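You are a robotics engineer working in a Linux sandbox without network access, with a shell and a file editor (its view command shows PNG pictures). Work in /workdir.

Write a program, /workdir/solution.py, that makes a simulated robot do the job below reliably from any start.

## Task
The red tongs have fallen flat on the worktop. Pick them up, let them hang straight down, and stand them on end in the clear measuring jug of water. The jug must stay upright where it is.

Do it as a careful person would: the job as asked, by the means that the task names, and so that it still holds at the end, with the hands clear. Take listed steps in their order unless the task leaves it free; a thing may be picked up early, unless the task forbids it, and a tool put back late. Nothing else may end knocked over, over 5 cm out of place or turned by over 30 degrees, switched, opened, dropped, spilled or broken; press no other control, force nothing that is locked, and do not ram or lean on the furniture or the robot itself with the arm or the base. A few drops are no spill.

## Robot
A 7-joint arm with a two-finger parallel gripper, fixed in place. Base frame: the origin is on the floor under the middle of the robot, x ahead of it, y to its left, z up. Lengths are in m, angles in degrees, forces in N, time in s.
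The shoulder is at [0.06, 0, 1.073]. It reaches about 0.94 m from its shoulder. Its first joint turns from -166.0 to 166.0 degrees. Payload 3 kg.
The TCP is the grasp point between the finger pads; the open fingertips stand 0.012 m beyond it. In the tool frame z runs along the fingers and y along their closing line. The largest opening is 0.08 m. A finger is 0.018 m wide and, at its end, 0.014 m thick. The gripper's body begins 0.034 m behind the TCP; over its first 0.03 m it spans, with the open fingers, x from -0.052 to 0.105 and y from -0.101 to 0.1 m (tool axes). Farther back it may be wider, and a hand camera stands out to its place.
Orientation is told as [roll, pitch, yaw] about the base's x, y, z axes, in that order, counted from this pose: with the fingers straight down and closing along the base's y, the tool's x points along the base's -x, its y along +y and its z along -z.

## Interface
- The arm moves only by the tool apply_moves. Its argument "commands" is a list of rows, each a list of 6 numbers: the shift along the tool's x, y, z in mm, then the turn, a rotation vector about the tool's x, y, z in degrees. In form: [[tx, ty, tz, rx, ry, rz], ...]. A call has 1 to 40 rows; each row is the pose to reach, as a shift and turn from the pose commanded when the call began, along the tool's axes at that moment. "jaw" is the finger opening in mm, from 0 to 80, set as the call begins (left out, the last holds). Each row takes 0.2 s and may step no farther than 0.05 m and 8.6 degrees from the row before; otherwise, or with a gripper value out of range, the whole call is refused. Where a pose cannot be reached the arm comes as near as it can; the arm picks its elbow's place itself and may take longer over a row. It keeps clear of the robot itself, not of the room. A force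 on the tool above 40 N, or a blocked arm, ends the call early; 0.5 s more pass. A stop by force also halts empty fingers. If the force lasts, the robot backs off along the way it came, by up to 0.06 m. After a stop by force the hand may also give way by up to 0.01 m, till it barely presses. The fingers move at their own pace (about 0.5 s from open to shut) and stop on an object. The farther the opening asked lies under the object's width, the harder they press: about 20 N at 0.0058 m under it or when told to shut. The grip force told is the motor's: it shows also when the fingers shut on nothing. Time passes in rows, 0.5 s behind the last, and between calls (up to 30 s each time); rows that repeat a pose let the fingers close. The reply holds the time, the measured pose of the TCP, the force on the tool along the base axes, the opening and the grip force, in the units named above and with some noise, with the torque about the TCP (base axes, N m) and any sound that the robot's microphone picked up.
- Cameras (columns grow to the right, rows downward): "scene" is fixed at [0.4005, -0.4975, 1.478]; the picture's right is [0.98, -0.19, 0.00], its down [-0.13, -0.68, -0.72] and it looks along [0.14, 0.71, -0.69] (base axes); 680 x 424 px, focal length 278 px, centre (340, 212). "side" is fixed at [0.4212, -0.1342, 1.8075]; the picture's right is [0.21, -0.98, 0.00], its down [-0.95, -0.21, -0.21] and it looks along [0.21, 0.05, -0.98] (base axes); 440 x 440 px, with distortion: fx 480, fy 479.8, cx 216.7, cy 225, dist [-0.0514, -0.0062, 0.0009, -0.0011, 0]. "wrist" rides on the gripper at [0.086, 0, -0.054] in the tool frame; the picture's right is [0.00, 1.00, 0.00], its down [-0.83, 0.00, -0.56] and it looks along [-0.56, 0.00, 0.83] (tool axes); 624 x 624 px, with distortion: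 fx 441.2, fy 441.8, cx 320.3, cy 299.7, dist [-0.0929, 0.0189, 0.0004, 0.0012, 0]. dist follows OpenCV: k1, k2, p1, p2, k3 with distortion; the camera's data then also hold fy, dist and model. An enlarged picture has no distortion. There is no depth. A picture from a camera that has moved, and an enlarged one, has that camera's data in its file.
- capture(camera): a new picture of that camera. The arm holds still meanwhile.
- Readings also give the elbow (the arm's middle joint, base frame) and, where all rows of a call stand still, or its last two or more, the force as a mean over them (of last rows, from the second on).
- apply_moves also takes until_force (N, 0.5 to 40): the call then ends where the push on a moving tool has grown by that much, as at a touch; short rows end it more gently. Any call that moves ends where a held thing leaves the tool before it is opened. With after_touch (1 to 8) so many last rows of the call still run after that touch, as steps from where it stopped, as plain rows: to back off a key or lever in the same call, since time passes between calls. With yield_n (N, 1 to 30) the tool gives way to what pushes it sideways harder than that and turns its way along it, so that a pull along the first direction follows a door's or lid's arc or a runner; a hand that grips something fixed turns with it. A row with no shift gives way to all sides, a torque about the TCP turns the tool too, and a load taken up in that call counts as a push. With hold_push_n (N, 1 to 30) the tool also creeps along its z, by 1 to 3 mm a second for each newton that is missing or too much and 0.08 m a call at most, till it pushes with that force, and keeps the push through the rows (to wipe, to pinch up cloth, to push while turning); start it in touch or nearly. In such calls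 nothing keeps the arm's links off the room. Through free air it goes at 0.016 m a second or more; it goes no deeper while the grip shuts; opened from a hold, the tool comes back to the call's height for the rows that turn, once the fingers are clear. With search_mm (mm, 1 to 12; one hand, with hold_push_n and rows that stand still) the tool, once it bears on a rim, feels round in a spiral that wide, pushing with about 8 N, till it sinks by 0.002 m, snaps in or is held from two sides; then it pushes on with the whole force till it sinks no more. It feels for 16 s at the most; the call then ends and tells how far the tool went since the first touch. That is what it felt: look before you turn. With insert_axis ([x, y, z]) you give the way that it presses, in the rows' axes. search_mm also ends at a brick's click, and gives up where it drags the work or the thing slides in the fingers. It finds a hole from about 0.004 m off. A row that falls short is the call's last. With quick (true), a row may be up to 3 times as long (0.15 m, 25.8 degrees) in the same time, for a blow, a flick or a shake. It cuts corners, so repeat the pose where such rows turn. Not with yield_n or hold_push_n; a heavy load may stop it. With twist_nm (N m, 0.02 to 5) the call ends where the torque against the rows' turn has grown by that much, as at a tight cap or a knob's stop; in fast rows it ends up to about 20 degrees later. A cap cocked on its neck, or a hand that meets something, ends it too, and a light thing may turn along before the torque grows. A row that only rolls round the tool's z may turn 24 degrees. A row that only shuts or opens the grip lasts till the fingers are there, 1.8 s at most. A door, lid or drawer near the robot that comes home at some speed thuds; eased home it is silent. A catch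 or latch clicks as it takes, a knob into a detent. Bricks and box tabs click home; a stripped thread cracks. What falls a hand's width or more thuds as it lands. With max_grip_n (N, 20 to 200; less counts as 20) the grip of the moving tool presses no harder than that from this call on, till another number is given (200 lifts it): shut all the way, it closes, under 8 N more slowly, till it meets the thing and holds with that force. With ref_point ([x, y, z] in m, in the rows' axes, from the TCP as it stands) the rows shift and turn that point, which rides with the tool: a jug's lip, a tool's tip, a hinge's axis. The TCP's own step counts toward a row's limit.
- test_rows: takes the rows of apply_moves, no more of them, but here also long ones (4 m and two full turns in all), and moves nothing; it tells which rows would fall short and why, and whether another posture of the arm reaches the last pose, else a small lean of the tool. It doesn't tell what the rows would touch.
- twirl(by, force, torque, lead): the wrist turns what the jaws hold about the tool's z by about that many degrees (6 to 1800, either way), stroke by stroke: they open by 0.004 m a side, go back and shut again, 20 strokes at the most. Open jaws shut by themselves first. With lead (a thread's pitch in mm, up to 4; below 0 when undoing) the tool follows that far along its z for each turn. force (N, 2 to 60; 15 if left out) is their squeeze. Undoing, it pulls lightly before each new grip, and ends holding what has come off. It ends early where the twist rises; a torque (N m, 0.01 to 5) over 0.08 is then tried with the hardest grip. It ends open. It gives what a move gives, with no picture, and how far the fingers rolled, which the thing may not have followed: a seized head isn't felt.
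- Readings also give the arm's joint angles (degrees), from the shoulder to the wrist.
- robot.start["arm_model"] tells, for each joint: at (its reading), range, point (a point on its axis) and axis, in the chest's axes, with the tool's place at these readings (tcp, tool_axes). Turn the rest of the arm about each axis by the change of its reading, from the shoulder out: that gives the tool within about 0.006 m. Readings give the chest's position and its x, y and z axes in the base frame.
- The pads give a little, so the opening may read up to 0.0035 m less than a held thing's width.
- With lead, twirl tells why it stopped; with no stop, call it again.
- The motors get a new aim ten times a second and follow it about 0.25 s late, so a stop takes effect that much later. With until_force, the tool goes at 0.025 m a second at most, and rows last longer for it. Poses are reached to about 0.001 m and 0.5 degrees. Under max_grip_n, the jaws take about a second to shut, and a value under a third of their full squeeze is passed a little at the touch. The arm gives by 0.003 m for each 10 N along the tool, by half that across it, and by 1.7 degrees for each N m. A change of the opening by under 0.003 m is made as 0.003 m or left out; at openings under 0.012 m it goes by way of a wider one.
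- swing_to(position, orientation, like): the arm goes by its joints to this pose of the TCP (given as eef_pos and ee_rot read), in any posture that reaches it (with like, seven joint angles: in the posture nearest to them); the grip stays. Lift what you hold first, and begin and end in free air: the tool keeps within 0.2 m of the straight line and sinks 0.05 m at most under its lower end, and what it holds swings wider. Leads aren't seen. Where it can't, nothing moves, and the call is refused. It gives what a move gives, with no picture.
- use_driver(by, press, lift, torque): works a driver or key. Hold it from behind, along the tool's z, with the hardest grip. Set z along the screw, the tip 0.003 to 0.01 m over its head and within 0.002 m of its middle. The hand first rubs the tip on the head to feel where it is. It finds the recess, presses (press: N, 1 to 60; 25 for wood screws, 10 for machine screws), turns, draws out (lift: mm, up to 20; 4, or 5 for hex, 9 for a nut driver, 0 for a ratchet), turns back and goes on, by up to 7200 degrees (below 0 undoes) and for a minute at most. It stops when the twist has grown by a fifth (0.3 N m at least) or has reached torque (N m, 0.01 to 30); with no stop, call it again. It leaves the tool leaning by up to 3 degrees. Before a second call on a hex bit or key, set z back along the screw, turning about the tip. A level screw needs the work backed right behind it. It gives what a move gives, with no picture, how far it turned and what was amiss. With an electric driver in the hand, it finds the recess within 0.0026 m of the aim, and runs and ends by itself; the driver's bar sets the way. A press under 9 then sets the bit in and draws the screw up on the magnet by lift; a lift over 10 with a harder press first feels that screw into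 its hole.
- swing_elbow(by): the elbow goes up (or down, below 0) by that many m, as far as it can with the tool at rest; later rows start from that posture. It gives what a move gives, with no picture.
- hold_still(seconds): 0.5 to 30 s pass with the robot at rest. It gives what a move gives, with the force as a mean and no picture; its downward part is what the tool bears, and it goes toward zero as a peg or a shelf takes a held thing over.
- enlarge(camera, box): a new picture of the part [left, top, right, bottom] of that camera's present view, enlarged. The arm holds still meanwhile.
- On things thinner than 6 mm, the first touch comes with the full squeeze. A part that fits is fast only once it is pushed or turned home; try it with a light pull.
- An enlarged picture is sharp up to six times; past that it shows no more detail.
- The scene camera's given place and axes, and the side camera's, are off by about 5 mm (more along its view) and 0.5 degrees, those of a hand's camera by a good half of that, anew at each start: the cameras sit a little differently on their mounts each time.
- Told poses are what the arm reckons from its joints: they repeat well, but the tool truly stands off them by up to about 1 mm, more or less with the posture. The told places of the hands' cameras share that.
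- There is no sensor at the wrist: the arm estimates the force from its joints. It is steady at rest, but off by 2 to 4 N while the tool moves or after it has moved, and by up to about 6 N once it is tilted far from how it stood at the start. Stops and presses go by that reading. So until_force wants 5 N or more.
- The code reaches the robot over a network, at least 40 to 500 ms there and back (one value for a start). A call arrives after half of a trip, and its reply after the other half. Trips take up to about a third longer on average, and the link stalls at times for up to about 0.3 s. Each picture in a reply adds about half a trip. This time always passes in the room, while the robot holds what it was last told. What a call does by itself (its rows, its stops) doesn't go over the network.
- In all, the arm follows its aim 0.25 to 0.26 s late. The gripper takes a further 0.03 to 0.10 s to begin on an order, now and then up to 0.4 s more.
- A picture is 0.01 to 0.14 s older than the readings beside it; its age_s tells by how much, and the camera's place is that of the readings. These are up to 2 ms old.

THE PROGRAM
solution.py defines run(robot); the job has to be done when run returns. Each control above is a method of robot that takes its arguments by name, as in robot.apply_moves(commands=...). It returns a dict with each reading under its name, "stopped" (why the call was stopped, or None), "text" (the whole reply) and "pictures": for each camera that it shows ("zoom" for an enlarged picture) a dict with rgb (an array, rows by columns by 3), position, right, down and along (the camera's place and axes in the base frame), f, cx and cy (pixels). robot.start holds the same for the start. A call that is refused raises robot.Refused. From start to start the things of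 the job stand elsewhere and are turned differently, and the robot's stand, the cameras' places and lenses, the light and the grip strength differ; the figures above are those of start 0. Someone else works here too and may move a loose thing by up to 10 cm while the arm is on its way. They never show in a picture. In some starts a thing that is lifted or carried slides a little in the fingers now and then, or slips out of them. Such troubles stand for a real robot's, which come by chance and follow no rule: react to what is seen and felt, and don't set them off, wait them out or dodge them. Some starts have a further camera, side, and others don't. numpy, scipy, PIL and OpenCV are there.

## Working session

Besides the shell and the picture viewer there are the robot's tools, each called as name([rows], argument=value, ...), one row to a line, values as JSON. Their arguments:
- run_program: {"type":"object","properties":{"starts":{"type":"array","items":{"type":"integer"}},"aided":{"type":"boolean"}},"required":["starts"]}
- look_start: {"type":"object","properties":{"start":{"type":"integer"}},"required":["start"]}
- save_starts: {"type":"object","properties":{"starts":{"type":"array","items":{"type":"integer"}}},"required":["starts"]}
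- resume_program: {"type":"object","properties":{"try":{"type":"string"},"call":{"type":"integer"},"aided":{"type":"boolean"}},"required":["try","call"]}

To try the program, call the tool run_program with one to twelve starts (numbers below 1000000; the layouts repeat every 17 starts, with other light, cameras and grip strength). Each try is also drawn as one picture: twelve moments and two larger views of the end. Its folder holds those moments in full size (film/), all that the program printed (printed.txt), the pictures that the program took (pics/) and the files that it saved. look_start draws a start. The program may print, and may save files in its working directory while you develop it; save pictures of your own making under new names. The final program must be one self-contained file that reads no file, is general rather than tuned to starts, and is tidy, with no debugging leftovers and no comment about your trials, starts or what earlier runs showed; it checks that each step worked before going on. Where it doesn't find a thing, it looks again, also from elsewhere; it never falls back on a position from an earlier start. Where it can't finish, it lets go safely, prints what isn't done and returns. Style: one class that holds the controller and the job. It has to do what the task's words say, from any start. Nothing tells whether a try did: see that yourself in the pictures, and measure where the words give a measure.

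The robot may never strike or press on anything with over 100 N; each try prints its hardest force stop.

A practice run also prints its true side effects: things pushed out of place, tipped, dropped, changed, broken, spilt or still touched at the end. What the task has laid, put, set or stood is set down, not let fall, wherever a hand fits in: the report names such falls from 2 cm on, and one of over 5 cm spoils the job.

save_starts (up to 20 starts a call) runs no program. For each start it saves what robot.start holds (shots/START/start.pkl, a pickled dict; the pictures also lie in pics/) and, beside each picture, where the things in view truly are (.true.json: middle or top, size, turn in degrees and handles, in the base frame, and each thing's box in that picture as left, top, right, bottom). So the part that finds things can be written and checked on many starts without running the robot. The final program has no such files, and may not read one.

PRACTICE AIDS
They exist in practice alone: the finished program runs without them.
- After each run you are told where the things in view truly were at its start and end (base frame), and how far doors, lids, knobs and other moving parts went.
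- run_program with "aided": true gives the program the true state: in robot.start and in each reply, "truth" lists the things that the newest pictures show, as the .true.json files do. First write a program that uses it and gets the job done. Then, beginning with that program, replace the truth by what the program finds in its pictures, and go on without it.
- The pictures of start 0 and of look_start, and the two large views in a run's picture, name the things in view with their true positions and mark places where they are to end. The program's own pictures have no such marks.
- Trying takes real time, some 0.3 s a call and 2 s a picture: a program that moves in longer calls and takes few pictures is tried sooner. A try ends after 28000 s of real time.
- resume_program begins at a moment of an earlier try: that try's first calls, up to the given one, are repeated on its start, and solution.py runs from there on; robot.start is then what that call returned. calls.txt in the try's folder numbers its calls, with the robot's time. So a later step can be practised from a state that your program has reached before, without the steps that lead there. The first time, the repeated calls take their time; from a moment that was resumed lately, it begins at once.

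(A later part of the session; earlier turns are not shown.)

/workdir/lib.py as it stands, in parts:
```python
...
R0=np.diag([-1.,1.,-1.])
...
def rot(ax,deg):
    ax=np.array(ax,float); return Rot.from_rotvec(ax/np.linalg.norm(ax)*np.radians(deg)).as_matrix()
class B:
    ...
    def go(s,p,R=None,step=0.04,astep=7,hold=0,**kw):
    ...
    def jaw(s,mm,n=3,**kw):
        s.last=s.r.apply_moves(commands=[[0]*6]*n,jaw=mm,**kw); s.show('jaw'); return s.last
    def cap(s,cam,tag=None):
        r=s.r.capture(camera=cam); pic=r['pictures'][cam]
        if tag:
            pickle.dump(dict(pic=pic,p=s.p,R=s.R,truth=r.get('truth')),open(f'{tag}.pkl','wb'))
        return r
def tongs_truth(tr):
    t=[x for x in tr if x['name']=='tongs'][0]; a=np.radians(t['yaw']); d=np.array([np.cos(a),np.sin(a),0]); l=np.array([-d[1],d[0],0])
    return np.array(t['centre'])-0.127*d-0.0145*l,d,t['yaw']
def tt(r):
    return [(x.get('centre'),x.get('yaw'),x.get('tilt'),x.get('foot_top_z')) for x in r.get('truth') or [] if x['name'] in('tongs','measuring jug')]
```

View /workdir/v/a.png

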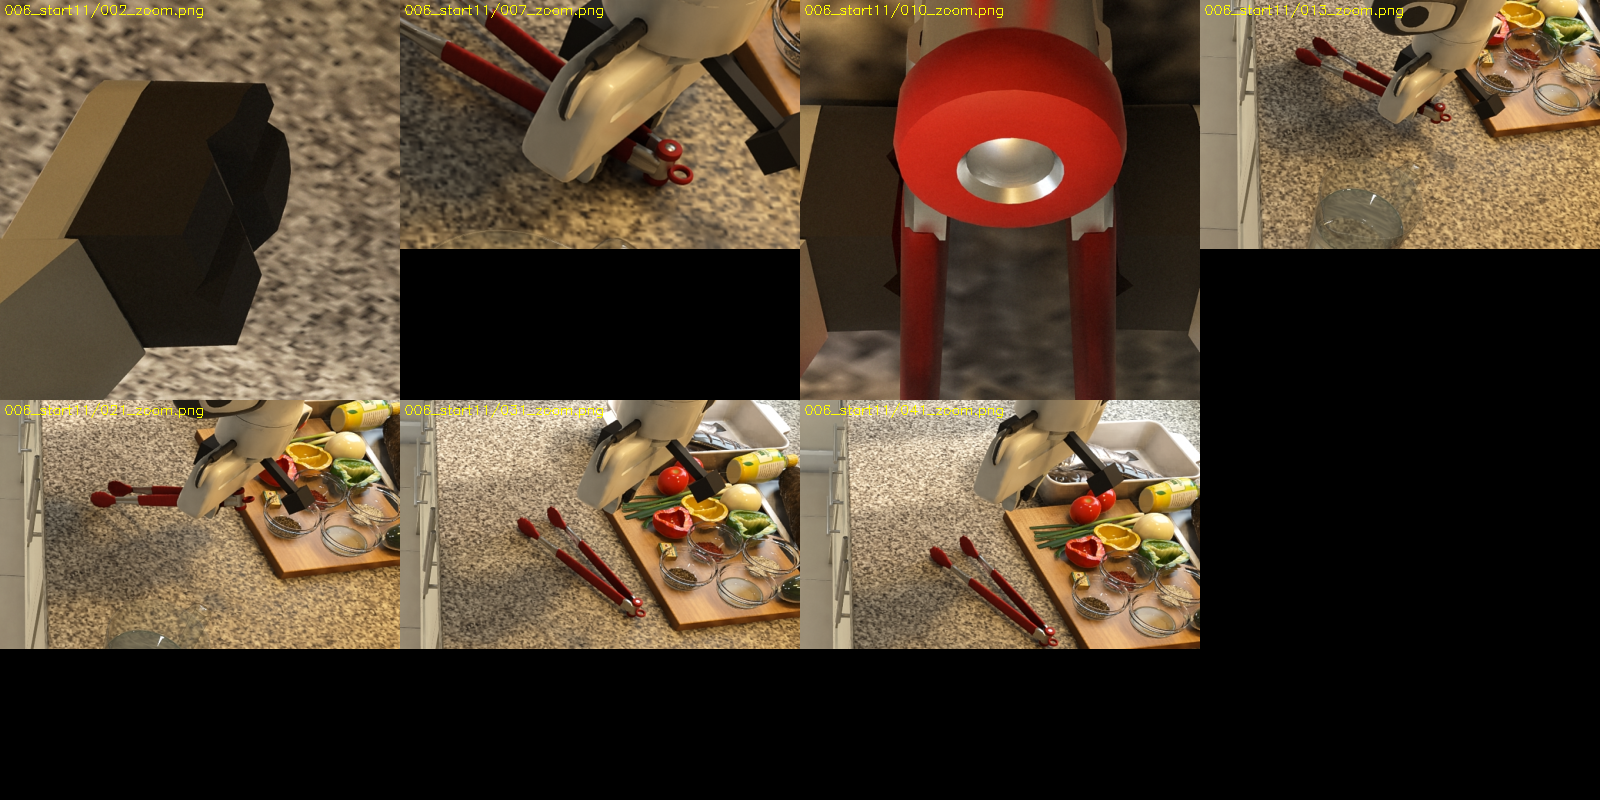

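```bash
cd /workdir; python3 - <<'E'
s=open('lib.py').read()
s=s.replace("return np.array(t['centre'])-0.127*d-0.0145*l,d,t['yaw']","return np.array(t['centre'])-0.127*d-0.0145*l*(1 if t['tilt']<90 else -1),d,t['yaw']")
open('lib.py','w').write(s)
E
cat > body.py <<'E'
def run(robot):
    b=B(robot); b.show=lambda tag='':None
    def st(tag):
        l=b.last; r=b.cap('side'); print(tag,l['clock'],l['eef_pos'][2],l['opening'],l['grip_force'],(l['stopped'] or '')[:40],tt(r)[:1]); return r
    h,d,yaw=tongs_truth(robot.start['truth'])
    R=rot([0,0,1],yaw)@R0
    b.go(h+[0,0,0.12],R)
    for s in (0.05,0.035,0.024,0.012,0.0):
        h,d,yaw=tongs_truth(b.cap('wrist')['truth'])
        R=rot([0,0,1],yaw)@R0
        g=h+s*d; g[2]=0.9145
        b.go(g+[0,0,0.04],R,jaw=50)
        b.go(g,R)
        b.jaw(0)
        b.go(g+[0,0,0.03],R,step=0.01)
        b.go(g+[0,0,0.07],R,step=0.01,hold=5); st(f's={s}')
        b.go(g+[0,0,0.002],R,step=0.01)
        b.jaw(50)
        b.go(g+[0,0,0.06],R)
E
cat lib.py body.py > solution.py
```

```text
(no output)
```

run_program(starts=[0,3,11,15,16], aided=true)

```text
start 0: the program ran to its end; ended at 61 s after 51 calls; force stops 0; side effects: none; picture: runs/007_start0/film.png
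truly, at the start (base frame, m): tongs middle [0.751, 0.059, 0.915], turned 71.0 degrees; measuring jug middle [0.632, -0.286, 0.972], turned 5.0 degrees
truly, at the end (base frame, m): tongs middle [0.695, 0.099, 0.915], turned 32.0 degrees; measuring jug middle [0.632, -0.286, 0.972], turned 5.0 degrees; pepper bowl middle [0.937, 0.042, 0.937], turned -90.0 degrees; stock cube middle [0.929, 0.106, 0.923], turned -90.0 degrees; red pepper half middle [0.946, 0.165, 0.934], turned -87.0 degrees; paprika bowl middle [0.996, 0.107, 0.937], turned -90.0 degrees; oil bowl middle [1.017, 0.006, 0.937], turned -90.0 degrees; chopping board middle [0.998, 0.15, 0.909], turned -78.0 degrees; spring onion middle [0.981, 0.267, 0.923], turned -162.0 degrees
truly, parts that move: right middle cupboard door turns from 0 (shut) to 108 (open) degrees: 0 at the start, 0 to 0 on the way, 0 at the end
s=0.05 10.1 0.9835 0.0 15.8  [([0.684, 0.107, 0.915], 40.0, 0, [0.9, 0.93])]
s=0.035 22.2 0.9838 0.0146 19.7  [([0.69, 0.091, 0.957], 32.0, 16, [0.905, 1.009])]
s=0.024 33.6 0.9846 0.0158 20.2  [([0.698, 0.089, 0.984], 28.0, 0, [0.968, 1.0])]
s=0.012 45.2 0.9853 0.0167 20.0  [([0.697, 0.085, 0.954], 28.0, 17, [0.9, 1.009])]
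s=0.0 56.5 0.9844 0.0173 20.0  [([0.692, 0.096, 0.951], 32.0, 16, [0.9, 1.003])]

start 3: the program ran to its end; ended at 69 s after 51 calls; force stops 0; side effects: none; picture: runs/007_start3/film.png
truly, at the start (base frame, m): tongs middle [0.757, 0.138, 0.915], turned 91.0 degrees
truly, at the end (base frame, m): tongs middle [0.717, 0.221, 0.937], turned 87.0 degrees; pepper bowl middle [0.937, 0.142, 0.937], turned -90.0 degrees; measuring jug middle [0.698, -0.152, 0.972], turned -125.0 degrees; stock cube middle [0.929, 0.206, 0.923], turned -90.0 degrees; red pepper half middle [0.946, 0.265, 0.934], turned -87.0 degrees; oil bowl middle [1.017, 0.106, 0.937], turned -90.0 degrees; paprika bowl middle [0.996, 0.207, 0.937], turned -90.0 degrees; chopping board middle [0.998, 0.25, 0.909], turned -78.0 degrees; yellow pepper half middle [1.007, 0.299, 0.933], turned -162.0 degrees; spring onion middle [0.997, 0.33, 0.922], turned -152.0 degrees; spring onion middle [0.985, 0.344, 0.922], turned -159.0 degrees; spring onion middle [0.981, 0.367, 0.923], turned -162.0 degrees; salt bowl middle [1.077, 0.177, 0.937], turned -90.0 degrees; tomato middle [0.972, 0.379, 0.941]; green pepper half middle [1.067, 0.255, 0.936], turned -148.0 degrees; peeled onion middle [1.073, 0.319, 0.946], turned -90.0 degrees
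s=0.05 11.5 0.9844 0.0 29.4  [([0.778, 0.216, 0.937], 87.0, 90, [0.9, 0.974])]
s=0.035 23.9 0.9838 0.0177 40.9  [([0.763, 0.216, 1.006], 87.0, 90, [0.969, 1.044])]
s=0.024 36.4 0.9842 0.0177 41.5  [([0.747, 0.217, 1.007], 87.0, 90, [0.969, 1.045])]
s=0.012 50.1 0.9844 0.0169 40.8  [([0.734, 0.219, 0.993], 87.0, 90, [0.955, 1.031])]
s=0.0 63.1 0.9848 0.0 31.3  [([0.716, 0.221, 0.937], 87.0, 90, [0.9, 0.974])]

start 11: the program ran to its end; ended at 67 s after 51 calls; force stops 1, the hardest at 47 N; side effects: none; picture: runs/007_start11/film.png
truly, at the start (base frame, m): tongs middle [0.665, 0.122, 0.915], turned 135.0 degrees; measuring jug middle [0.62, -0.183, 0.972], turned 42.0 degrees
truly, at the end (base frame, m): tongs middle [0.678, 0.126, 0.915], turned 128.0 degrees; pepper bowl middle [0.887, 0.142, 0.937], turned -90.0 degrees; stock cube middle [0.879, 0.205, 0.923], turned -90.0 degrees; oil bowl middle [0.967, 0.105, 0.937], turned -90.0 degrees; paprika bowl middle [0.946, 0.207, 0.937], turned -90.0 degrees; red pepper half middle [0.896, 0.265, 0.934], turned -87.0 degrees; measuring jug middle [0.62, -0.183, 0.972], turned 42.0 degrees; chopping board middle [0.948, 0.25, 0.909], turned -78.0 degrees; salt bowl middle [1.027, 0.177, 0.937], turned -90.0 degrees; yellow pepper half middle [0.957, 0.299, 0.933], turned -162.0 degrees; green pepper half middle [1.017, 0.255, 0.936], turned -148.0 degrees; spring onion middle [0.947, 0.33, 0.922], turned -152.0 degrees; spring onion middle [0.935, 0.344, 0.922], turned -159.0 degrees; spring onion middle [0.931, 0.367, 0.923], turned -162.0 degrees; wrapped cucumber middle [1.126, 0.141, 0.937], turned -158.0 degrees; peeled onion middle [1.023, 0.319, 0.946], turned -90.0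 degrees
s=0.05 12.8 0.9847 0.0141 31.0  [([0.677, 0.134, 0.985], 127.0, 1, [0.969, 1.001])]
s=0.035 25.2 0.9847 0.0146 28.6  [([0.68, 0.136, 0.985], 126.0, 0, [0.97, 1.001])]
s=0.024 37.7 0.9849 0.015 31.1  [([0.683, 0.138, 0.986], 122.0, 0, [0.971, 1.001])]
s=0.012 50.1 0.9849 0.016 30.7  [([0.683, 0.138, 0.982], 123.0, 2, [0.961, 1.002])]
s=0.0 61.7 0.9854 0.0 22.6 stopped in row 6: the held thing left th [([0.678, 0.126, 0.915], 128.0, 0, [0.9, 0.93])]

start 15: the program ran to its end; ended at 62 s after 51 calls; force stops 0; side effects: none; picture: runs/007_start15/film.png
truly, at the start (base frame, m): tongs middle [0.704, 0.28, 0.915], turned -86.0 degrees; measuring jug middle [0.653, -0.275, 0.972], turned -15.0 degrees; pepper bowl middle [0.887, 0.042, 0.937], turned -90.0 degrees; stock cube middle [0.879, 0.106, 0.923], turned -90.0 degrees
truly, at the end (base frame, m): tongs middle [0.704, 0.282, 0.915], turned -83.0 degrees; tomato middle [0.922, 0.279, 0.941]; sea bream middle [0.962, 0.398, 0.92]; spring onion middle [0.931, 0.267, 0.923], turned -162.0 degrees; tomato middle [0.958, 0.315, 0.939]; spring onion middle [0.935, 0.244, 0.922], turned -159.0 degrees; sea bream middle [0.975, 0.49, 0.919]; spring onion middle [0.947, 0.23, 0.922], turned -152.0 degrees; baking dish middle [0.995, 0.446, 0.931], turned -82.0 degrees; red pepper half middle [0.896, 0.165, 0.934], turned -87.0 degrees; yellow pepper half middle [0.957, 0.199, 0.933], turned -162.0 degrees; stock cube middle [0.879, 0.106, 0.923], turned -90.0 degrees; top sea bream middle [1.037, 0.426, 0.928]; chopping board middle [0.948, 0.15, 0.909], turned -78.0 degrees; peeled onion middle [1.023, 0.219, 0.946], turned -90.0 degrees; paprika bowl middle [0.946, 0.107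, 0.937], turned -90.0 degrees
s=0.05 10.5 0.9835 0.0141 31.9  [([0.688, 0.28, 0.984], -93.0, 0, [0.969, 1.0])]
s=0.035 22.1 0.9844 0.0 23.0  [([0.704, 0.281, 0.915], -86.0, 0, [0.9, 0.93])]
s=0.024 34.2 0.9842 0.015 32.0  [([0.687, 0.28, 0.983], -93.0, 1, [0.967, 0.999])]
s=0.012 45.5 0.9837 0.0158 31.8  [([0.69, 0.28, 0.984], -90.0, 0, [0.968, 0.999])]
s=0.0 57.1 0.9846 0.0171 31.7  [([0.704, 0.283, 0.986], -84.0, 1, [0.97, 1.003])]

start 16: the program ran to its end; ended at 77 s after 51 calls; force stops 0; side effects: none; picture: runs/007_start16/film.png
truly, at the start (base frame, m): tongs middle [0.621, 0.422, 0.915], turned -87.0 degrees; measuring jug middle [0.686, 0.149, 0.972], turned 75.0 degrees
truly, at the end (base frame, m): tongs middle [0.628, 0.421, 0.915], turned -84.0 degrees; sea bream middle [0.962, 0.448, 0.92]; sea bream middle [0.975, 0.54, 0.919]; teaspoon middle [0.66, 0.95, 0.907], turned -82.0 degrees; tomato middle [0.922, 0.329, 0.941]; baking dish middle [0.995, 0.496, 0.931], turned -82.0 degrees; spring onion middle [0.931, 0.317, 0.923], turned -162.0 degrees; tomato middle [0.958, 0.365, 0.939]; measuring jug middle [0.686, 0.149, 0.972], turned 75.0 degrees; spring onion middle [0.935, 0.294, 0.922], turned -159.0 degrees; pastry brush middle [0.74, 0.97, 0.906], turned -75.0 degrees; spring onion middle [0.947, 0.28, 0.922], turned -152.0 degrees; top sea bream middle [1.037, 0.476, 0.928]
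truly, parts that move: left middle cupboard door turns from 0 (shut) to 108 (open) degrees: 0 at the start, 0 to 0 on the way, 0 at the end
s=0.05 14.0 0.9843 0.014 28.5  [([0.604, 0.421, 0.985], -95.0, 0, [0.969, 1.0])]
s=0.035 28.4 0.9845 0.0148 26.7  [([0.604, 0.42, 0.984], -95.0, 0, [0.969, 1.0])]
s=0.024 43.0 0.9842 0.0151 26.2  [([0.603, 0.421, 0.985], -96.0, 1, [0.969, 1.001])]
s=0.012 57.2 0.9837 0.0158 29.0  [([0.613, 0.422, 0.985], -91.0, 0, [0.969, 1.0])]
s=0.0 71.0 0.9842 0.0173 29.7  [([0.628, 0.426, 0.952], -84.0, 16, [0.9, 1.003])]
```

```bash
cd /workdir; cat > body.py <<'E'
def run(robot):
    b=B(robot); prev=[None]
    def inh():
        t=[x for x in b.last['truth'] if x['name']=='tongs']
        if not t: return None
        t=t[0]; return t['centre'],t['yaw'],t['tilt'],np.round(b.R.T@(np.array(t['centre'])-b.p)*1000)
    def show(tag=''):
        l=b.last; r=inh(); held=0.008<l['opening']<0.03
        key=(held,)+(tuple(r[3]) if held else tuple(np.round(np.array(r[0])*1000))) if r else None
        if key is None or prev[0] is None or l['stopped'] or key[0]!=prev[0][0] or np.abs(np.array(key[1:])-prev[0][1:]).max()>3:
            print(tag,l['clock'],np.round(l['eef_pos'],3),l['opening'],l['grip_force'],(l['stopped'] or '')[:40],r)
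            prev[0]=key
    b.show=show
    for att in range(2):
        for dz in (0.2,0.14,0.09,0.05,0):
            h,d,yaw=tongs_truth(b.last['truth'])
            R=rot([0,0,1],yaw)@R0
            g=h+0.035*d; g[2]=0.9145
            b.go(g+[0,0,dz],R,jaw=55)
        b.jaw(0)
        b.go(g+[0,0,0.04],R,step=0.01)
        n=np.array([-d[1],d[0],0])
        for k in range(8):
            if b.last['opening']<0.005: break
            b.go(g+[0,0,0.04+0.03*(k>3)]+n*0.04*(-1)**k,R,step=0.02)
        if b.last['opening']>0.005:
            b.go(g+[0,0,0.002],R,step=0.01)
        b.jaw(55)
        b.go(g+[0,0,0.1],R)
E
cat lib.py body.py > solution.py
```

```text
(no output)
```

run_program(starts=[0,3,17,20,15,28], aided=true)

```text
start 0: the program ran to its end; ended at 23 s after 18 calls; force stops 0; side effects: none; picture: runs/008_start0/film.png
truly, at the start (base frame, m): tongs middle [0.751, 0.059, 0.915], turned 71.0 degrees; measuring jug middle [0.632, -0.286, 0.972], turned 5.0 degrees
truly, at the end (base frame, m): tongs middle [0.719, -0.005, 0.915], turned 75.0 degrees; measuring jug middle [0.632, -0.286, 0.972], turned 5.0 degrees; pepper bowl middle [0.937, 0.042, 0.937], turned -90.0 degrees; stock cube middle [0.929, 0.106, 0.923], turned -90.0 degrees; oil bowl middle [1.017, 0.006, 0.937], turned -90.0 degrees; paprika bowl middle [0.996, 0.107, 0.937], turned -90.0 degrees; red pepper half middle [0.946, 0.165, 0.934], turned -87.0 degrees; chopping board middle [0.998, 0.15, 0.909], turned -78.0 degrees; salt bowl middle [1.077, 0.077, 0.937], turned -90.0 degrees; yellow pepper half middle [1.007, 0.199, 0.933], turned -162.0 degrees; spring onion middle [0.997, 0.23, 0.922], turned -152.0 degrees; spring onion middle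 [0.985, 0.244, 0.922], turned -159.0 degrees; kitchen scale middle [0.79, -0.52, 0.909], turned -86.0 degrees; green pepper half middle [1.067, 0.155, 0.936], turned -148.0 degrees; spring onion middle [0.981, 0.267, 0.923], turned -162.0 degrees
truly, parts that move: top pan unit pan drawer slides from 0 (shut) to 475 (open) mm: 0 at the start, 0 to 0 on the way, 0 at the end
go 2.8 [ 0.735 -0.033  1.114] 0.0549 0.1  ([0.751, 0.059, 0.915], 71.0, 0, array([-92.,  15., 200.]))
go 4.7 [ 0.735 -0.033  1.004] 0.0549 0.2  ([0.748, 0.055, 0.915], 72.0, 0, array([-87.,  16.,  88.]))
go 5.6 [ 0.733 -0.037  0.965] 0.0549 0.0  ([0.715, 0.0, 0.915], 77.0, 0, array([-29.,  29.,  50.]))
jaw 8.2 [ 0.708 -0.093  0.914] 0.0146 19.9  ([0.731, -0.005, 0.915], 69.0, 0, array([-90.,  -3.,  -1.]))
go 10.0 [ 0.709 -0.093  0.955] 0.0 13.2 stopped in row 5: the held thing left th ([0.72, -0.003, 0.915], 75.0, 0, array([-90.,  10.,  40.]))
jaw 18.9 [ 0.71  -0.096  0.915] 0.0146 20.0  ([0.735, -0.008, 0.915], 68.0, 0, array([-92.,  -2.,   0.]))
go 20.3 [ 0.71  -0.096  0.954] 0.0 15.0 stopped in row 4: the held thing left th ([0.719, -0.005, 0.915], 75.0, 0, array([-90.,  15.,  40.]))

start 3: the program ran to its end; ended at 57 s after 36 calls; force stops 0; side effects: none; picture: runs/008_start3/film.png
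truly, at the start (base frame, m): tongs middle [0.757, 0.138, 0.915], turned 91.0 degrees
truly, at the end (base frame, m): tongs middle [0.765, 0.14, 0.915], turned 85.0 degrees; pepper bowl middle [0.937, 0.142, 0.937], turned -90.0 degrees; measuring jug middle [0.698, -0.152, 0.972], turned -125.0 degrees; stock cube middle [0.929, 0.206, 0.923], turned -90.0 degrees; oil bowl middle [1.017, 0.106, 0.937], turned -90.0 degrees; paprika bowl middle [0.996, 0.207, 0.937], turned -90.0 degrees; red pepper half middle [0.946, 0.265, 0.934], turned -87.0 degrees; chopping board middle [0.998, 0.25, 0.909], turned -78.0 degrees; salt bowl middle [1.077, 0.177, 0.937], turned -90.0 degrees; yellow pepper half middle [1.007, 0.299, 0.933], turned -162.0 degrees; spring onion middle [0.997, 0.33, 0.922], turned -152.0 degrees; green pepper half middle [1.067, 0.255, 0.936], turned -148.0 degrees; spring onion middle [0.985, 0.344, 0.922], turned -159.0 degrees; spring onion middle [0.981, 0.367, 0.923], turned -162.0 degrees; tomato middle [0.972, 0.379, 0.941]; peeled onion middle [1.073, 0.319, 0.946], turned -90.0 degrees
go 4.2 [0.773 0.047 1.116] 0.0551 0.1  ([0.757, 0.138, 0.915], 91.0, 0, array([-91.,  15., 201.]))
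jaw 10.8 [0.774 0.046 0.914] 0.0146 40.6  ([0.774, 0.138, 0.915], 83.0, 0, array([-92.,  -2.,  -1.]))
jaw 28.9 [0.774 0.046 0.916] 0.0546 0.1  ([0.76, 0.138, 0.915], 89.0, 0, array([-92.,  12.,   2.]))
jaw 37.5 [0.772 0.045 0.915] 0.0146 40.9  ([0.776, 0.137, 0.915], 81.0, 0, array([-92.,  -2.,  -0.]))
jaw 55.2 [0.772 0.046 0.917] 0.0546 0.1  ([0.765, 0.14, 0.915], 85.0, 0, array([-94.,   9.,   2.]))

start 17: the program ran to its end; ended at 65 s after 36 calls; force stops 0; side effects: none; picture: runs/008_start17/film.png
truly, at the start (base frame, m): tongs middle [0.751, 0.059, 0.915], turned 71.0 degrees; measuring jug middle [0.632, -0.286, 0.972], turned 5.0 degrees
truly, at the end (base frame, m): tongs middle [0.761, 0.058, 0.915], turned 66.0 degrees; pepper bowl middle [0.937, 0.042, 0.937], turned -90.0 degrees; stock cube middle [0.929, 0.105, 0.923], turned -90.0 degrees; measuring jug middle [0.632, -0.286, 0.972], turned 5.0 degrees; oil bowl middle [1.017, 0.005, 0.937], turned -90.0 degrees; red pepper half middle [0.946, 0.165, 0.934], turned -87.0 degrees; paprika bowl middle [0.996, 0.107, 0.937], turned -90.0 degrees; chopping board middle [0.998, 0.15, 0.909], turned -78.0 degrees; yellow pepper half middle [1.007, 0.199, 0.933], turned -162.0 degrees; salt bowl middle [1.077, 0.077, 0.937], turned -90.0 degrees; spring onion middle [0.997, 0.23, 0.922], turned -152.0 degrees; spring onion middle [0.985, 0.244, 0.922], turned -159.0 degrees; spring onion middle [0.981, 0.267, 0.923], turned -162.0 degrees; green pepper half middle [1.067, 0.155, 0.936], turned -148.0 degrees; tomato middle [0.972, 0.279, 0.941]; peeled onion middle [1.073, 0.219, 0.946], turned -90.0 degrees
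go 3.1 [ 0.734 -0.033  1.114] 0.055 0.0  ([0.751, 0.059, 0.915], 71.0, 0, array([-92.,  14., 199.]))
jaw 10.7 [ 0.735 -0.032  0.914] 0.0145 31.9  ([0.766, 0.053, 0.915], 64.0, 0, array([-91.,  -2.,  -1.]))
jaw 31.6 [ 0.735 -0.032  0.917] 0.0544 0.1  ([0.748, 0.059, 0.915], 73.0, 0, array([-90.,  18.,   2.]))
jaw 41.8 [ 0.734 -0.034  0.914] 0.0145 30.3  ([0.763, 0.054, 0.915], 66.0, 0, array([-92.,  -2.,  -0.]))
jaw 62.8 [ 0.736 -0.033  0.918] 0.0546 0.2  ([0.761, 0.058, 0.915], 66.0, 0, array([-94.,   3.,   2.]))

start 20: the program ran to its end; ended at 43 s after 27 calls; force stops 0; side effects: none; picture: runs/008_start20/film.png
truly, at the start (base frame, m): tongs middle [0.757, 0.138, 0.915], turned 91.0 degrees
truly, at the end (base frame, m): tongs middle [0.685, 0.206, 0.915], turned 48.0 degrees; measuring jug middle [0.698, -0.152, 0.972], turned -125.0 degrees; pepper bowl middle [0.937, 0.142, 0.937], turned -90.0 degrees; stock cube middle [0.929, 0.206, 0.923], turned -90.0 degrees; red pepper half middle [0.946, 0.265, 0.934], turned -87.0 degrees; paprika bowl middle [0.996, 0.207, 0.937], turned -90.0 degrees; oil bowl middle [1.017, 0.106, 0.937], turned -90.0 degrees; chopping board middle [0.998, 0.25, 0.909], turned -78.0 degrees; yellow pepper half middle [1.007, 0.299, 0.933], turned -162.0 degrees; spring onion middle [0.997, 0.33, 0.922], turned -152.0 degrees; spring onion middle [0.985, 0.344, 0.922], turned -159.0 degrees; spring onion middle [0.981, 0.367, 0.923], turned -162.0 degrees; salt bowl middle [1.077, 0.177, 0.937], turned -90.0 degrees; tomato middle [0.972, 0.379, 0.941]; green pepper half middle [1.067, 0.255, 0.936], turned -148.0 degrees
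truly, parts that move: right middle cupboard door turns from 0 (shut) to 108 (open) degrees: 0 at the start, 0 to 0 on the way, 0 at the end
go 4.2 [0.772 0.047 1.116] 0.0551 0.0  ([0.757, 0.138, 0.915], 91.0, 0, array([-91.,  15., 201.]))
jaw 11.8 [0.773 0.046 0.915] 0.0144 32.2  ([0.773, 0.137, 0.915], 84.0, 0, array([-91.,  -2.,   0.]))
jaw 29.8 [0.773 0.046 0.916] 0.0548 0.1  ([0.761, 0.139, 0.915], 87.0, 0, array([-93.,  10.,   1.]))
go 35.8 [0.77  0.046 0.964] 0.0548 0.0  ([0.709, 0.181, 0.915], 63.0, 0, array([-131.,   68.,   49.]))
go 37.3 [0.68  0.091 0.915] 0.054 0.1  ([0.685, 0.206, 0.915], 48.0, 0, array([-104.,   48.,    0.]))

start 15: the program ran to its end; ended at 37 s after 27 calls; force stops 0; side effects: none; picture: runs/008_start15/film.png
truly, at the start (base frame, m): tongs middle [0.704, 0.28, 0.915], turned -86.0 degrees; measuring jug middle [0.653, -0.275, 0.972], turned -15.0 degrees; pepper bowl middle [0.887, 0.042, 0.937], turned -90.0 degrees; stock cube middle [0.879, 0.106, 0.923], turned -90.0 degrees
truly, at the end (base frame, m): tongs middle [0.717, 0.375, 0.915], turned -82.0 degrees; sea bream middle [0.962, 0.398, 0.92]; sea bream middle [0.975, 0.49, 0.919]; tomato middle [0.922, 0.279, 0.941]; tomato middle [0.958, 0.315, 0.939]; baking dish middle [0.995, 0.446, 0.931], turned -82.0 degrees; spring onion middle [0.931, 0.267, 0.923], turned -162.0 degrees; spring onion middle [0.935, 0.244, 0.922], turned -159.0 degrees; spring onion middle [0.947, 0.23, 0.922], turned -152.0 degrees; top sea bream middle [1.037, 0.426, 0.928]; red pepper half middle [0.896, 0.165, 0.934], turned -87.0 degrees; yellow pepper half middle [0.957, 0.199, 0.933], turned -162.0 degrees; stock cube middle [0.879, 0.106, 0.923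], turned -90.0 degrees; peeled onion middle [1.023, 0.219, 0.946], turned -90.0 degrees; chopping board middle [0.948, 0.15, 0.909], turned -78.0 degrees; lemon juice bottle middle [1.091, 0.326, 0.946], turned -79.0 degrees
go 3.3 [0.684 0.371 1.114] 0.0549 0.1  ([0.704, 0.28, 0.915], -86.0, 0, array([-92.,  14., 199.]))
go 6.2 [0.684 0.37  0.964] 0.0549 0.0  ([0.718, 0.32, 0.915], -82.0, 0, array([-52.,  30.,  49.]))
go 7.2 [0.694 0.41  0.935] 0.0547 0.0  ([0.74, 0.38, 0.915], -78.0, 0, array([-37.,  41.,  21.]))
jaw 8.8 [0.693 0.412 0.93 ] 0.0032 31.6  ([0.732, 0.382, 0.917], -76.0, 3, array([-35.,  34.,  14.]))
go 10.0 [0.688 0.408 0.938] 0.0032 32.0  ([0.727, 0.378, 0.923], -76.0, 1, array([-35.,  34.,  14.]))
jaw 11.6 [0.688 0.408 0.939] 0.0555 0.1  ([0.728, 0.379, 0.915], -76.0, 0, array([-34.,  36.,  24.]))
jaw 19.4 [0.691 0.465 0.915] 0.0146 31.8  ([0.712, 0.375, 0.915], -84.0, 0, array([-92.,  -1.,  -1.]))
go 20.7 [0.692 0.465 0.954] 0.0146 32.5  ([0.713, 0.375, 0.95], -83.0, 2, array([-92.,  -2.,   4.]))
jaw 35.6 [0.692 0.465 0.917] 0.0545 0.1  ([0.717, 0.375, 0.915], -82.0, 0, array([-93.,   3.,   2.]))

start 28: the program ran to its end; ended at 39 s after 28 calls; force stops 0; side effects: none; picture: runs/008_start28/film.png
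truly, at the start (base frame, m): tongs middle [0.665, 0.122, 0.915], turned 135.0 degrees
truly, at the end (base frame, m): tongs middle [0.645, 0.095, 0.915], turned 133.0 degrees; pepper bowl middle [0.887, 0.142, 0.937], turned -90.0 degrees; stock cube middle [0.879, 0.205, 0.923], turned -90.0 degrees; measuring jug middle [0.62, -0.183, 0.972], turned 42.0 degrees; oil bowl middle [0.967, 0.105, 0.937], turned -90.0 degrees; paprika bowl middle [0.946, 0.207, 0.937], turned -90.0 degrees; chopping board middle [0.948, 0.25, 0.909], turned -78.0 degrees; salt bowl middle [1.027, 0.177, 0.937], turned -90.0 degrees; yellow pepper half middle [0.957, 0.299, 0.933], turned -162.0 degrees; green pepper half middle [1.017, 0.255, 0.936], turned -148.0 degrees; peeled onion middle [1.023, 0.319, 0.946], turned -90.0 degrees; wrapped cucumber middle [1.126, 0.141, 0.937], turned -158.0 degrees
go 4.6 [0.74  0.068 1.115] 0.055 0.1  ([0.665, 0.122, 0.915], 135.0, 0, array([-92.,  14., 200.]))
jaw 9.8 [0.74  0.068 0.913] 0.0146 33.9  ([0.677, 0.132, 0.915], 128.0, 0, array([-90.,  -1.,  -2.]))
go 12.6 [0.712 0.04  0.955] 0.0 24.9 stopped in row 2: the held thing left th ([0.643, 0.092, 0.915], 136.0, 0, array([-86.,  11.,  40.]))
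jaw 21.7 [0.719 0.039 0.914] 0.0146 34.1  ([0.655, 0.103, 0.915], 129.0, 0, array([-91.,  -2.,  -1.]))
jaw 38.3 [0.719 0.038 0.917] 0.0546 0.1  ([0.645, 0.095, 0.915], 133.0, 0, array([-93.,  10.,   2.]))
```

```bash
cd /workdir; cat > body.py <<'E'
def run(robot):
    b=B(robot); b.show=lambda tag='':None
    def T():
        return [x for x in b.last['truth'] if x['name']=='tongs'][0]
    for s,jaws in ((0.0,(14,15.5,16.5,17.5)),(0.012,(14,16,17,18)),(0.022,(14,17,19,20.5))):
        for dz in (0.12,0.05,0.05,0.05,0):
            h,d,yaw=tongs_truth(b.last['truth'] if 'truth' in b.last else robot.start['truth'])
            R=rot([0,0,1],yaw)@R0
            g=h+s*d; g[2]=0.915
            b.go(g+[0,0,dz],R,jaw=55)
        b.jaw(0); L=0.262-s; th=0
        def arc(th): 
            a=np.radians(th); return g+L*(d*(1-np.cos(a))*0.5+np.array([0,0,np.sin(a)]))
        for j in jaws:
            b.jaw(j)
            while th<90:
                th+=8; b.go(arc(min(th,90)),R,step=0.015)
                if T()['foot_top_z'][0]>0.905 or b.last['grip_force']<0.5: break
            b.jaw(j,n=5)
            print('s',s,'jaw',j,'th',th,b.last['opening'],b.last['grip_force'],T()['tilt'],T()['foot_top_z'],np.round(b.R.T@(np.array(T()['centre'])-b.p)*1000))
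            if b.last['grip_force']<0.5: break
            b.jaw(0)
        if b.last['grip_force']>0.5:
            b.jaw(jaws[1])
            while th>0:
                th-=8; b.go(arc(max(th,0.5))-d*L*(1-np.cos(np.radians(th)))*0.7,R,step=0.015)
        b.jaw(55); b.go(b.p+[0,0,0.1],R)
        if abs(T()['tilt']-90)<80 or T()['centre'][2]<0.8: print('lost'); return
E
cat lib.py body.py > solution.py
```

```text
(no output)
```

run_program(starts=[3,17,20], aided=true)

```text
start 3: the program ran to its end; ended at 34 s after 24 calls; force stops 0; side effects: measuring jug was pushed out of place; picture: runs/009_start3/film.png
truly, at the start (base frame, m): tongs middle [0.757, 0.138, 0.915], turned 91.0 degrees
truly, at the end (base frame, m): tongs middle [0.674, 0.136, 1.035], turned -116.0 degrees; pepper bowl middle [0.937, 0.142, 0.937], turned -90.0 degrees; measuring jug middle [0.653, -0.172, 0.972], turned -76.0 degrees; stock cube middle [0.929, 0.206, 0.923], turned -90.0 degrees
truly, parts that move: right middle cupboard door turns from 0 (shut) to 108 (open) degrees: 0 at the start, 0 to 0 on the way, 0 at the end
s 0.0 jaw 14 th 80 0.0156 8.3 91 [0.909, 1.178] [-16.  15. 129.]
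s 0.0 jaw 15.5 th 88 0.0156 0.1 93 [0.9, 1.172] [ -3.  11. 146.]
lost

start 17: the program ran to its end; ended at 46 s after 28 calls; force stops 0; side effects: none; picture: runs/009_start17/film.png
truly, at the start (base frame, m): tongs middle [0.751, 0.059, 0.915], turned 71.0 degrees; measuring jug middle [0.632, -0.286, 0.972], turned 5.0 degrees
truly, at the end (base frame, m): tongs middle [0.743, 0.079, 1.035], turned 161.0 degrees; pepper bowl middle [0.937, 0.042, 0.937], turned -90.0 degrees; stock cube middle [0.929, 0.105, 0.923], turned -90.0 degrees; red pepper half middle [0.946, 0.165, 0.934], turned -87.0 degrees; paprika bowl middle [0.996, 0.107, 0.937], turned -90.0 degrees; oil bowl middle [1.017, 0.005, 0.937], turned -90.0 degrees; chopping board middle [0.998, 0.15, 0.909], turned -78.0 degrees; yellow pepper half middle [1.007, 0.199, 0.933], turned -162.0 degrees; spring onion middle [0.997, 0.23, 0.922], turned -152.0 degrees; tomato middle [0.972, 0.279, 0.941]; spring onion middle [0.985, 0.244, 0.922], turned -159.0 degrees; spring onion middle [0.981, 0.267, 0.923], turned -162.0 degrees; salt bowl middle [1.077, 0.077, 0.937], turned -90.0 degrees; green pepper half middle [1.067, 0.155, 0.936], turned -148.0 degrees; peeled onion middle [1.073, 0.219, 0.946], turned -90.0 degrees
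s 0.0 jaw 14 th 80 0.0154 7.0 91 [0.909, 1.179] [-16.  15. 129.]
s 0.0 jaw 15.5 th 96 0.015 29.9 89 [0.904, 1.175] [-10.  23. 137.]
s 0.0 jaw 16.5 th 96 0.0161 0.3 90 [0.901, 1.172] [-13.  22. 141.]
lost

start 20: the program ran to its end; ended at 42 s after 31 calls; force stops 0; side effects: none; picture: runs/009_start20/film.png
truly, at the start (base frame, m): tongs middle [0.757, 0.138, 0.915], turned 91.0 degrees
truly, at the end (base frame, m): tongs middle [0.752, 0.149, 1.035], turned -179.0 degrees; pepper bowl middle [0.937, 0.142, 0.937], turned -90.0 degrees; stock cube middle [0.929, 0.206, 0.923], turned -90.0 degrees; red pepper half middle [0.946, 0.265, 0.934], turned -87.0 degrees; paprika bowl middle [0.996, 0.207, 0.937], turned -90.0 degrees; oil bowl middle [1.017, 0.106, 0.937], turned -90.0 degrees; measuring jug middle [0.698, -0.152, 0.972], turned -125.0 degrees; chopping board middle [0.998, 0.25, 0.909], turned -78.0 degrees; yellow pepper half middle [1.007, 0.299, 0.933], turned -162.0 degrees; spring onion middle [0.997, 0.33, 0.922], turned -152.0 degrees; spring onion middle [0.985, 0.344, 0.922], turned -159.0 degrees; spring onion middle [0.981, 0.367, 0.923], turned -162.0 degrees; tomato middle [0.972, 0.379, 0.941]; salt bowl middle [1.077, 0.177, 0.937], turned -90.0 degrees; green pepper half middle [1.067, 0.255, 0.936], turned -148.0 degrees; peeled onion middle [1.073, 0.319, 0.946], turned -90.0 degrees
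s 0.0 jaw 14 th 80 0.0155 6.7 93 [0.907, 1.178] [-13.  13. 131.]
s 0.0 jaw 15.5 th 96 0.0155 34.7 91 [0.904, 1.174] [ -8.  13. 139.]
s 0.0 jaw 16.5 th 96 0.0166 0.8 90 [0.9, 1.169] [ -6.  13. 143.]
s 0.0 jaw 17.5 th 96 0.0174 0.0 90 [0.9, 1.17] [ -6.  18. 143.]
lost
```

```bash
cd /workdir; cat > body.py <<'E'
def run(robot):
    b=B(robot); b.show=lambda tag='':None
    def T():
        return [x for x in b.last['truth'] if x['name']=='tongs'][0]
    def pr(tag):
        print('  ',tag,b.last['clock'],b.last['opening'],b.last['grip_force'],'tilt',T()['tilt'],'yaw',T()['yaw'],T()['foot_top_z'][0],np.round(b.R.T@(np.array(T()['centre'])-b.p)*1000))
    for s,j in ((0.005,14),(0.010,14),(0.016,15),(0.016,18),(0.024,19.5),(0.0,12)):
        for dz in (0.12,0.05,0.05,0.05,0):
            h,d,yaw=tongs_truth(b.last['truth'] if 'truth' in b.last else robot.start['truth'])
            R=rot([0,0,1],yaw)@R0
            g=h+s*d; g[2]=0.915
            b.go(g+[0,0,dz],R,jaw=55)
        L=0.262-s; th=0; tip=g+L*d
        def arc(th): 
            a=np.radians(th); return tip+L*(-d*np.cos(a)+np.array([0,0,np.sin(a)]))-[0,0,0.013*np.sin(a)]
        def path(ths):
            p0,Ra=b.p,b.R
            b.last=robot.apply_moves(commands=[[float(x) for x in np.r_[Ra.T@(arc(t)-p0)*1000,0,0,0]] for t in ths])
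        b.jaw(j); print('s',s,'jaw',j); pr('shut')
        path(np.arange(4,85,4)); pr('arc')
        if b.last['grip_force']>0.5:
            b.go(arc(90)+[0,0,0.02],R,step=0.01,hold=5); pr('hang')
            if b.last['grip_force']>0.5:
                b.jaw(0); pr('tight')
                b.jaw(j)
                if T()['tilt']>80:
                    b.go(b.p-[0,0,T()['foot_top_z'][0]-0.9+0.001],R,step=0.01)
                b.go(arc(80)-[0,0,0.002],R,step=0.01)
                path(np.arange(76,-1,-4))
        b.jaw(55); b.go(b.p+[0,0,0.1],R)
        if abs(T()['tilt']-90)<80 or T()['centre'][2]<0.8: print('lost'); return
E
cat lib.py body.py > solution.py
```

```text
(no output)
```

run_program(starts=[16,17,7], aided=true)

```text
start 16: the program ran to its end; ended at 48 s after 24 calls; force stops 0; side effects: none; picture: runs/010_start16/film.png
truly, at the start (base frame, m): tongs middle [0.621, 0.422, 0.915], turned -87.0 degrees; measuring jug middle [0.686, 0.149, 0.972], turned 75.0 degrees
truly, at the end (base frame, m): tongs middle [0.601, 0.228, 1.035], turned -2.0 degrees; measuring jug middle [0.686, 0.149, 0.972], turned 75.0 degrees; red pepper half middle [0.896, 0.215, 0.934], turned -87.0 degrees; stock cube middle [0.879, 0.155, 0.923], turned -90.0 degrees
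truly, parts that move: left middle cupboard door turns from 0 (shut) to 108 (open) degrees: 0 at the start, 0 to 0 on the way, 0 at the end
s 0.005 jaw 14
   shut 10.3 0.0191 17.1 tilt 0 yaw -91.0 0.9 [-121.   14.   -1.]
   arc 15.4 0.0158 8.2 tilt 85 yaw -93.0 0.902 [-30.  15. 120.]
   hang 18.0 0.0158 7.5 tilt 85 yaw -94.0 0.924 [-30.  14. 120.]
   tight 19.6 0.0155 29.0 tilt 85 yaw -90.0 0.924 [-30.  14. 121.]
s 0.01 jaw 14
   shut 39.2 0.0191 17.4 tilt 0 yaw -92.0 0.9 [-117.   11.   -0.]
   arc 44.3 0.0137 0.3 tilt 91 yaw 161.0 0.9 [-20.  11. 118.]
lost

start 17: the program ran to its end; ended at 143 s after 71 calls; force stops 0; side effects: none; picture: runs/010_start17/film.png
truly, at the start (base frame, m): tongs middle [0.751, 0.059, 0.915], turned 71.0 degrees; measuring jug middle [0.632, -0.286, 0.972], turned 5.0 degrees
truly, at the end (base frame, m): tongs middle [0.843, 0.227, 0.926], turned 86.0 degrees; pepper bowl middle [0.937, 0.042, 0.937], turned -90.0 degrees; stock cube middle [0.929, 0.105, 0.923], turned -90.0 degrees; red pepper half middle [0.946, 0.165, 0.934], turned -87.0 degrees; measuring jug middle [0.632, -0.286, 0.972], turned 5.0 degrees; oil bowl middle [1.017, 0.005, 0.937], turned -90.0 degrees; paprika bowl middle [0.996, 0.107, 0.937], turned -90.0 degrees; chopping board middle [0.998, 0.15, 0.909], turned -78.0 degrees; yellow pepper half middle [1.007, 0.199, 0.933], turned -162.0 degrees; spring onion middle [0.997, 0.23, 0.922], turned -152.0 degrees; salt bowl middle [1.077, 0.077, 0.937], turned -90.0 degrees; spring onion middle [0.985, 0.244, 0.922], turned -159.0 degrees; spring onion middle [0.981, 0.267, 0.923], turned -162.0 degrees; tomato middle [0.972, 0.279, 0.941]; green pepper half middle [1.067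, 0.155, 0.936], turned -148.0 degrees; peeled onion middle [1.073, 0.219, 0.946], turned -90.0 degrees
s 0.005 jaw 14
   shut 10.2 0.0184 20.8 tilt 0 yaw 70.0 0.9 [-121.   12.    1.]
   arc 15.5 0.0178 19.3 tilt 79 yaw 62.0 0.9 [-38.  11. 119.]
   hang 16.6 0.0177 19.3 tilt 80 yaw 61.0 0.9 [-37.  11. 118.]
   tight 18.3 0.0166 31.8 tilt 79 yaw 60.0 0.9 [-38.  11. 119.]
s 0.01 jaw 14
   shut 38.3 0.0175 16.8 tilt 0 yaw 66.0 0.9 [-116.    6.    1.]
   arc 43.4 0.0175 17.5 tilt 76 yaw 56.0 0.9 [-43.   6. 110.]
   hang 44.6 0.0175 17.3 tilt 76 yaw 55.0 0.901 [-43.   6. 110.]
   tight 46.3 0.0159 32.0 tilt 76 yaw 47.0 0.9 [-43.   1. 110.]
s 0.016 jaw 15
   shut 65.7 0.0178 14.8 tilt 0 yaw 67.0 0.9 [-110.    6.   -0.]
   arc 70.6 0.0175 14.4 tilt 52 yaw 64.0 0.943 [-76.   5.  83.]
   hang 71.8 0.0175 14.7 tilt 52 yaw 64.0 0.943 [-75.   5.  83.]
   tight 73.3 0.0159 31.8 tilt 52 yaw 62.0 0.943 [-75.   2.  83.]
s 0.016 jaw 18
   shut 92.6 0.0203 13.7 tilt 0 yaw 71.0 0.9 [-112.   12.   -0.]
   arc 97.6 0.0203 11.0 tilt 76 yaw 79.0 0.901 [-45.  17. 107.]
   hang 99.0 0.0203 10.7 tilt 76 yaw 79.0 0.901 [-45.  17. 107.]
   tight 100.6 0.01 32.1 tilt 77 yaw 103.0 0.905 [-50.  34. 102.]
s 0.024 jaw 19.5
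   shut 120.0 0.0215 9.2 tilt 0 yaw 79.0 0.9 [-102.   11.    1.]
   arc 125.1 0.0211 8.8 tilt 38 yaw 79.0 0.984 [-88.  11.  61.]
   hang 127.9 0.0211 8.9 tilt 38 yaw 79.0 1.005 [-88.  11.  60.]
   tight 129.7 0.0154 32.3 tilt 39 yaw 72.0 1.001 [-87.  -1.  61.]
lost

start 7: the program ran to its end; ended at 168 s after 87 calls; force stops 0; side effects: none; picture: runs/010_start7/film.png
truly, at the start (base frame, m): tongs middle [0.725, 0.27, 0.915], turned -89.0 degrees
truly, at the end (base frame, m): tongs middle [0.729, 0.047, 0.915], turned -104.0 degrees; measuring jug top [0.755, -0.276, 0.904], turned -124.0 degrees; stock cube middle [0.979, 0.105, 0.923], turned -90.0 degrees; red pepper half middle [0.996, 0.165, 0.934], turned -87.0 degrees; pepper bowl middle [0.987, 0.042, 0.937], turned -90.0 degrees; spring onion middle [1.031, 0.267, 0.923], turned -162.0 degrees; tomato middle [1.022, 0.279, 0.941]; spring onion middle [1.035, 0.244, 0.922], turned -159.0 degrees; spring onion middle [1.047, 0.23, 0.922], turned -152.0 degrees; paprika bowl middle [1.046, 0.107, 0.937], turned -90.0 degrees; yellow pepper half middle [1.057, 0.199, 0.933], turned -162.0 degrees; chopping board middle [1.048, 0.15, 0.909], turned -78.0 degrees; tomato middle [1.058, 0.315, 0.939]; oil bowl middle [1.067, 0.005, 0.937], turned -90.0 degrees; green pepper half middle [1.117, 0.155, 0.936], turned -148.0 degrees; peeled onion middle [1.123, 0.219, 0.946], turned -90.0 degrees
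truly, parts that move: left middle cupboard door turns from 0 (shut) to 108 (open) degrees: 0 at the start, 0 to 0 on the way, 0 at the end
s 0.005 jaw 14
   shut 11.1 0.0186 20.1 tilt 0 yaw -90.0 0.9 [-122.   14.    0.]
   arc 16.0 0.0155 9.0 tilt 86 yaw -93.0 0.9 [-27.  14. 122.]
   hang 18.4 0.0155 9.3 tilt 86 yaw -92.0 0.922 [-28.  14. 121.]
   tight 19.9 0.0152 33.6 tilt 86 yaw -93.0 0.923 [-27.  14. 121.]
s 0.01 jaw 14
   shut 38.4 0.018 18.4 tilt 0 yaw -92.0 0.9 [-117.    9.    0.]
   arc 43.3 0.0177 16.6 tilt 73 yaw -100.0 0.909 [-47.   8. 109.]
   hang 45.8 0.0177 17.3 tilt 74 yaw -100.0 0.931 [-47.   8. 109.]
   tight 47.3 0.0158 33.7 tilt 74 yaw -108.0 0.93 [-47.   2. 109.]
s 0.016 jaw 15
   shut 66.1 0.0186 15.4 tilt 0 yaw -94.0 0.9 [-111.    7.    1.]
   arc 71.0 0.018 14.2 tilt 56 yaw -97.0 0.938 [-71.   7.  88.]
   hang 73.5 0.018 14.3 tilt 56 yaw -97.0 0.959 [-71.   6.  88.]
   tight 74.8 0.0158 34.1 tilt 56 yaw -100.0 0.958 [-71.   2.  88.]
s 0.016 jaw 18
   shut 91.8 0.0208 11.5 tilt 0 yaw -89.0 0.9 [-111.   13.    1.]
   arc 96.7 0.0205 10.3 tilt 60 yaw -90.0 0.929 [-67.  14.  93.]
   hang 99.2 0.0205 10.7 tilt 60 yaw -90.0 0.95 [-66.  14.  93.]
   tight 101.0 0.0161 32.0 tilt 61 yaw -99.0 0.948 [-66.   4.  94.]
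s 0.024 jaw 19.5
   shut 119.2 0.022 8.6 tilt 0 yaw -107.0 0.9 [-103.   12.    0.]
   arc 124.1 0.0217 8.4 tilt 38 yaw -108.0 0.983 [-88.  12.  60.]
   hang 126.6 0.0217 8.0 tilt 38 yaw -108.0 1.004 [-88.  11.  61.]
   tight 128.3 0.0152 34.1 tilt 40 yaw -115.0 0.998 [-86.  -1.  63.]
s 0.0 jaw 12
   shut 147.0 0.0174 20.2 tilt 0 yaw -104.0 0.9 [-127.   14.    1.]
   arc 151.9 0.0155 13.2 tilt 85 yaw -103.0 0.9 [-30.  16. 127.]
   hang 154.3 0.0152 13.8 tilt 86 yaw -102.0 0.921 [-29.  16. 127.]
   tight 155.9 0.0149 33.7 tilt 86 yaw -98.0 0.921 [-28.  16. 127.]
```

```bash
cd /workdir; cat > body.py <<'E'
def run(robot):
    b=B(robot); b.show=lambda tag='':None
    def T():
        return [x for x in b.last['truth'] if x['name']=='tongs'][0]
    def st(a0):
        c=b.R.T@(np.array(T()['centre'])-b.p)*1000; a=np.radians(T()['tilt']+a0)
        u=np.array([-np.cos(a),np.sin(a)]); h=c[[0,2]]-127*u
        return f"[o{b.last['opening']*1000:.1f} F{b.last['grip_force']:.0f} tilt{T()['tilt']} s{-h@u:.0f} off{h@np.array([u[1],-u[0]]):.0f} y{c[1]:.0f}]"
    rng=np.random.default_rng(int(robot.start['pictures']['scene']['rgb'][::7,::7].sum()))
    P=[(s,z,a0,j) for s,j in ((0.012,15.5),(0.016,17),(0.020,18.5),(0.026,20),(0.035,22)) for z,a0 in ((0.919,0),(0.924,0),(0.920,20))]
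    b.last=robot.start
    for k in rng.permutation(len(P))[:12]:
        s,z,a0,j=P[k]
        for dz in (0.10,0.05,0.05,0):
            h,d,yaw=tongs_truth(b.last['truth'])
            R=rot([0,0,1],yaw)@rot([0,1,0],-a0)@R0
            g=h+s*d; g[2]=z
            b.go(g+[0,0,dz],R,jaw=55)
        b.go(g,R)
        L=0.262-s-0.015; tip=g+L*d
        def arc(th): 
            a=np.radians(th); return tip+L*(-d*np.cos(a)+np.array([0,0,np.sin(a)]))
        def path(ths):
            p0,Ra=b.p,b.R
            b.last=robot.apply_moves(commands=[[float(x) for x in np.r_[Ra.T@(arc(t)-p0)*1000,0,0,0]] for t in ths])
        b.jaw(j); out=f'{P[k]} '+st(a0)
        top=60-a0
        path(np.arange(4,top+1,4)); out+=' arc'+st(a0)
        if b.last['grip_force']>0.5:
            b.jaw(0); b.go(b.p+[0,0,0.015],R,step=0.01,hold=3); out+=' tight'+st(a0)
            if b.last['opening']>0.005:
                b.go(arc(top),R); b.jaw(j); path(np.arange(top,-1,-4))
        print('#',out)
        b.jaw(55); b.go(b.p+[0,0,0.08],R)
        if abs(T()['tilt']-90)<80 or T()['centre'][2]<0.8: print('lost'); return
E
cat lib.py body.py > solution.py
```

```text
(no output)
```

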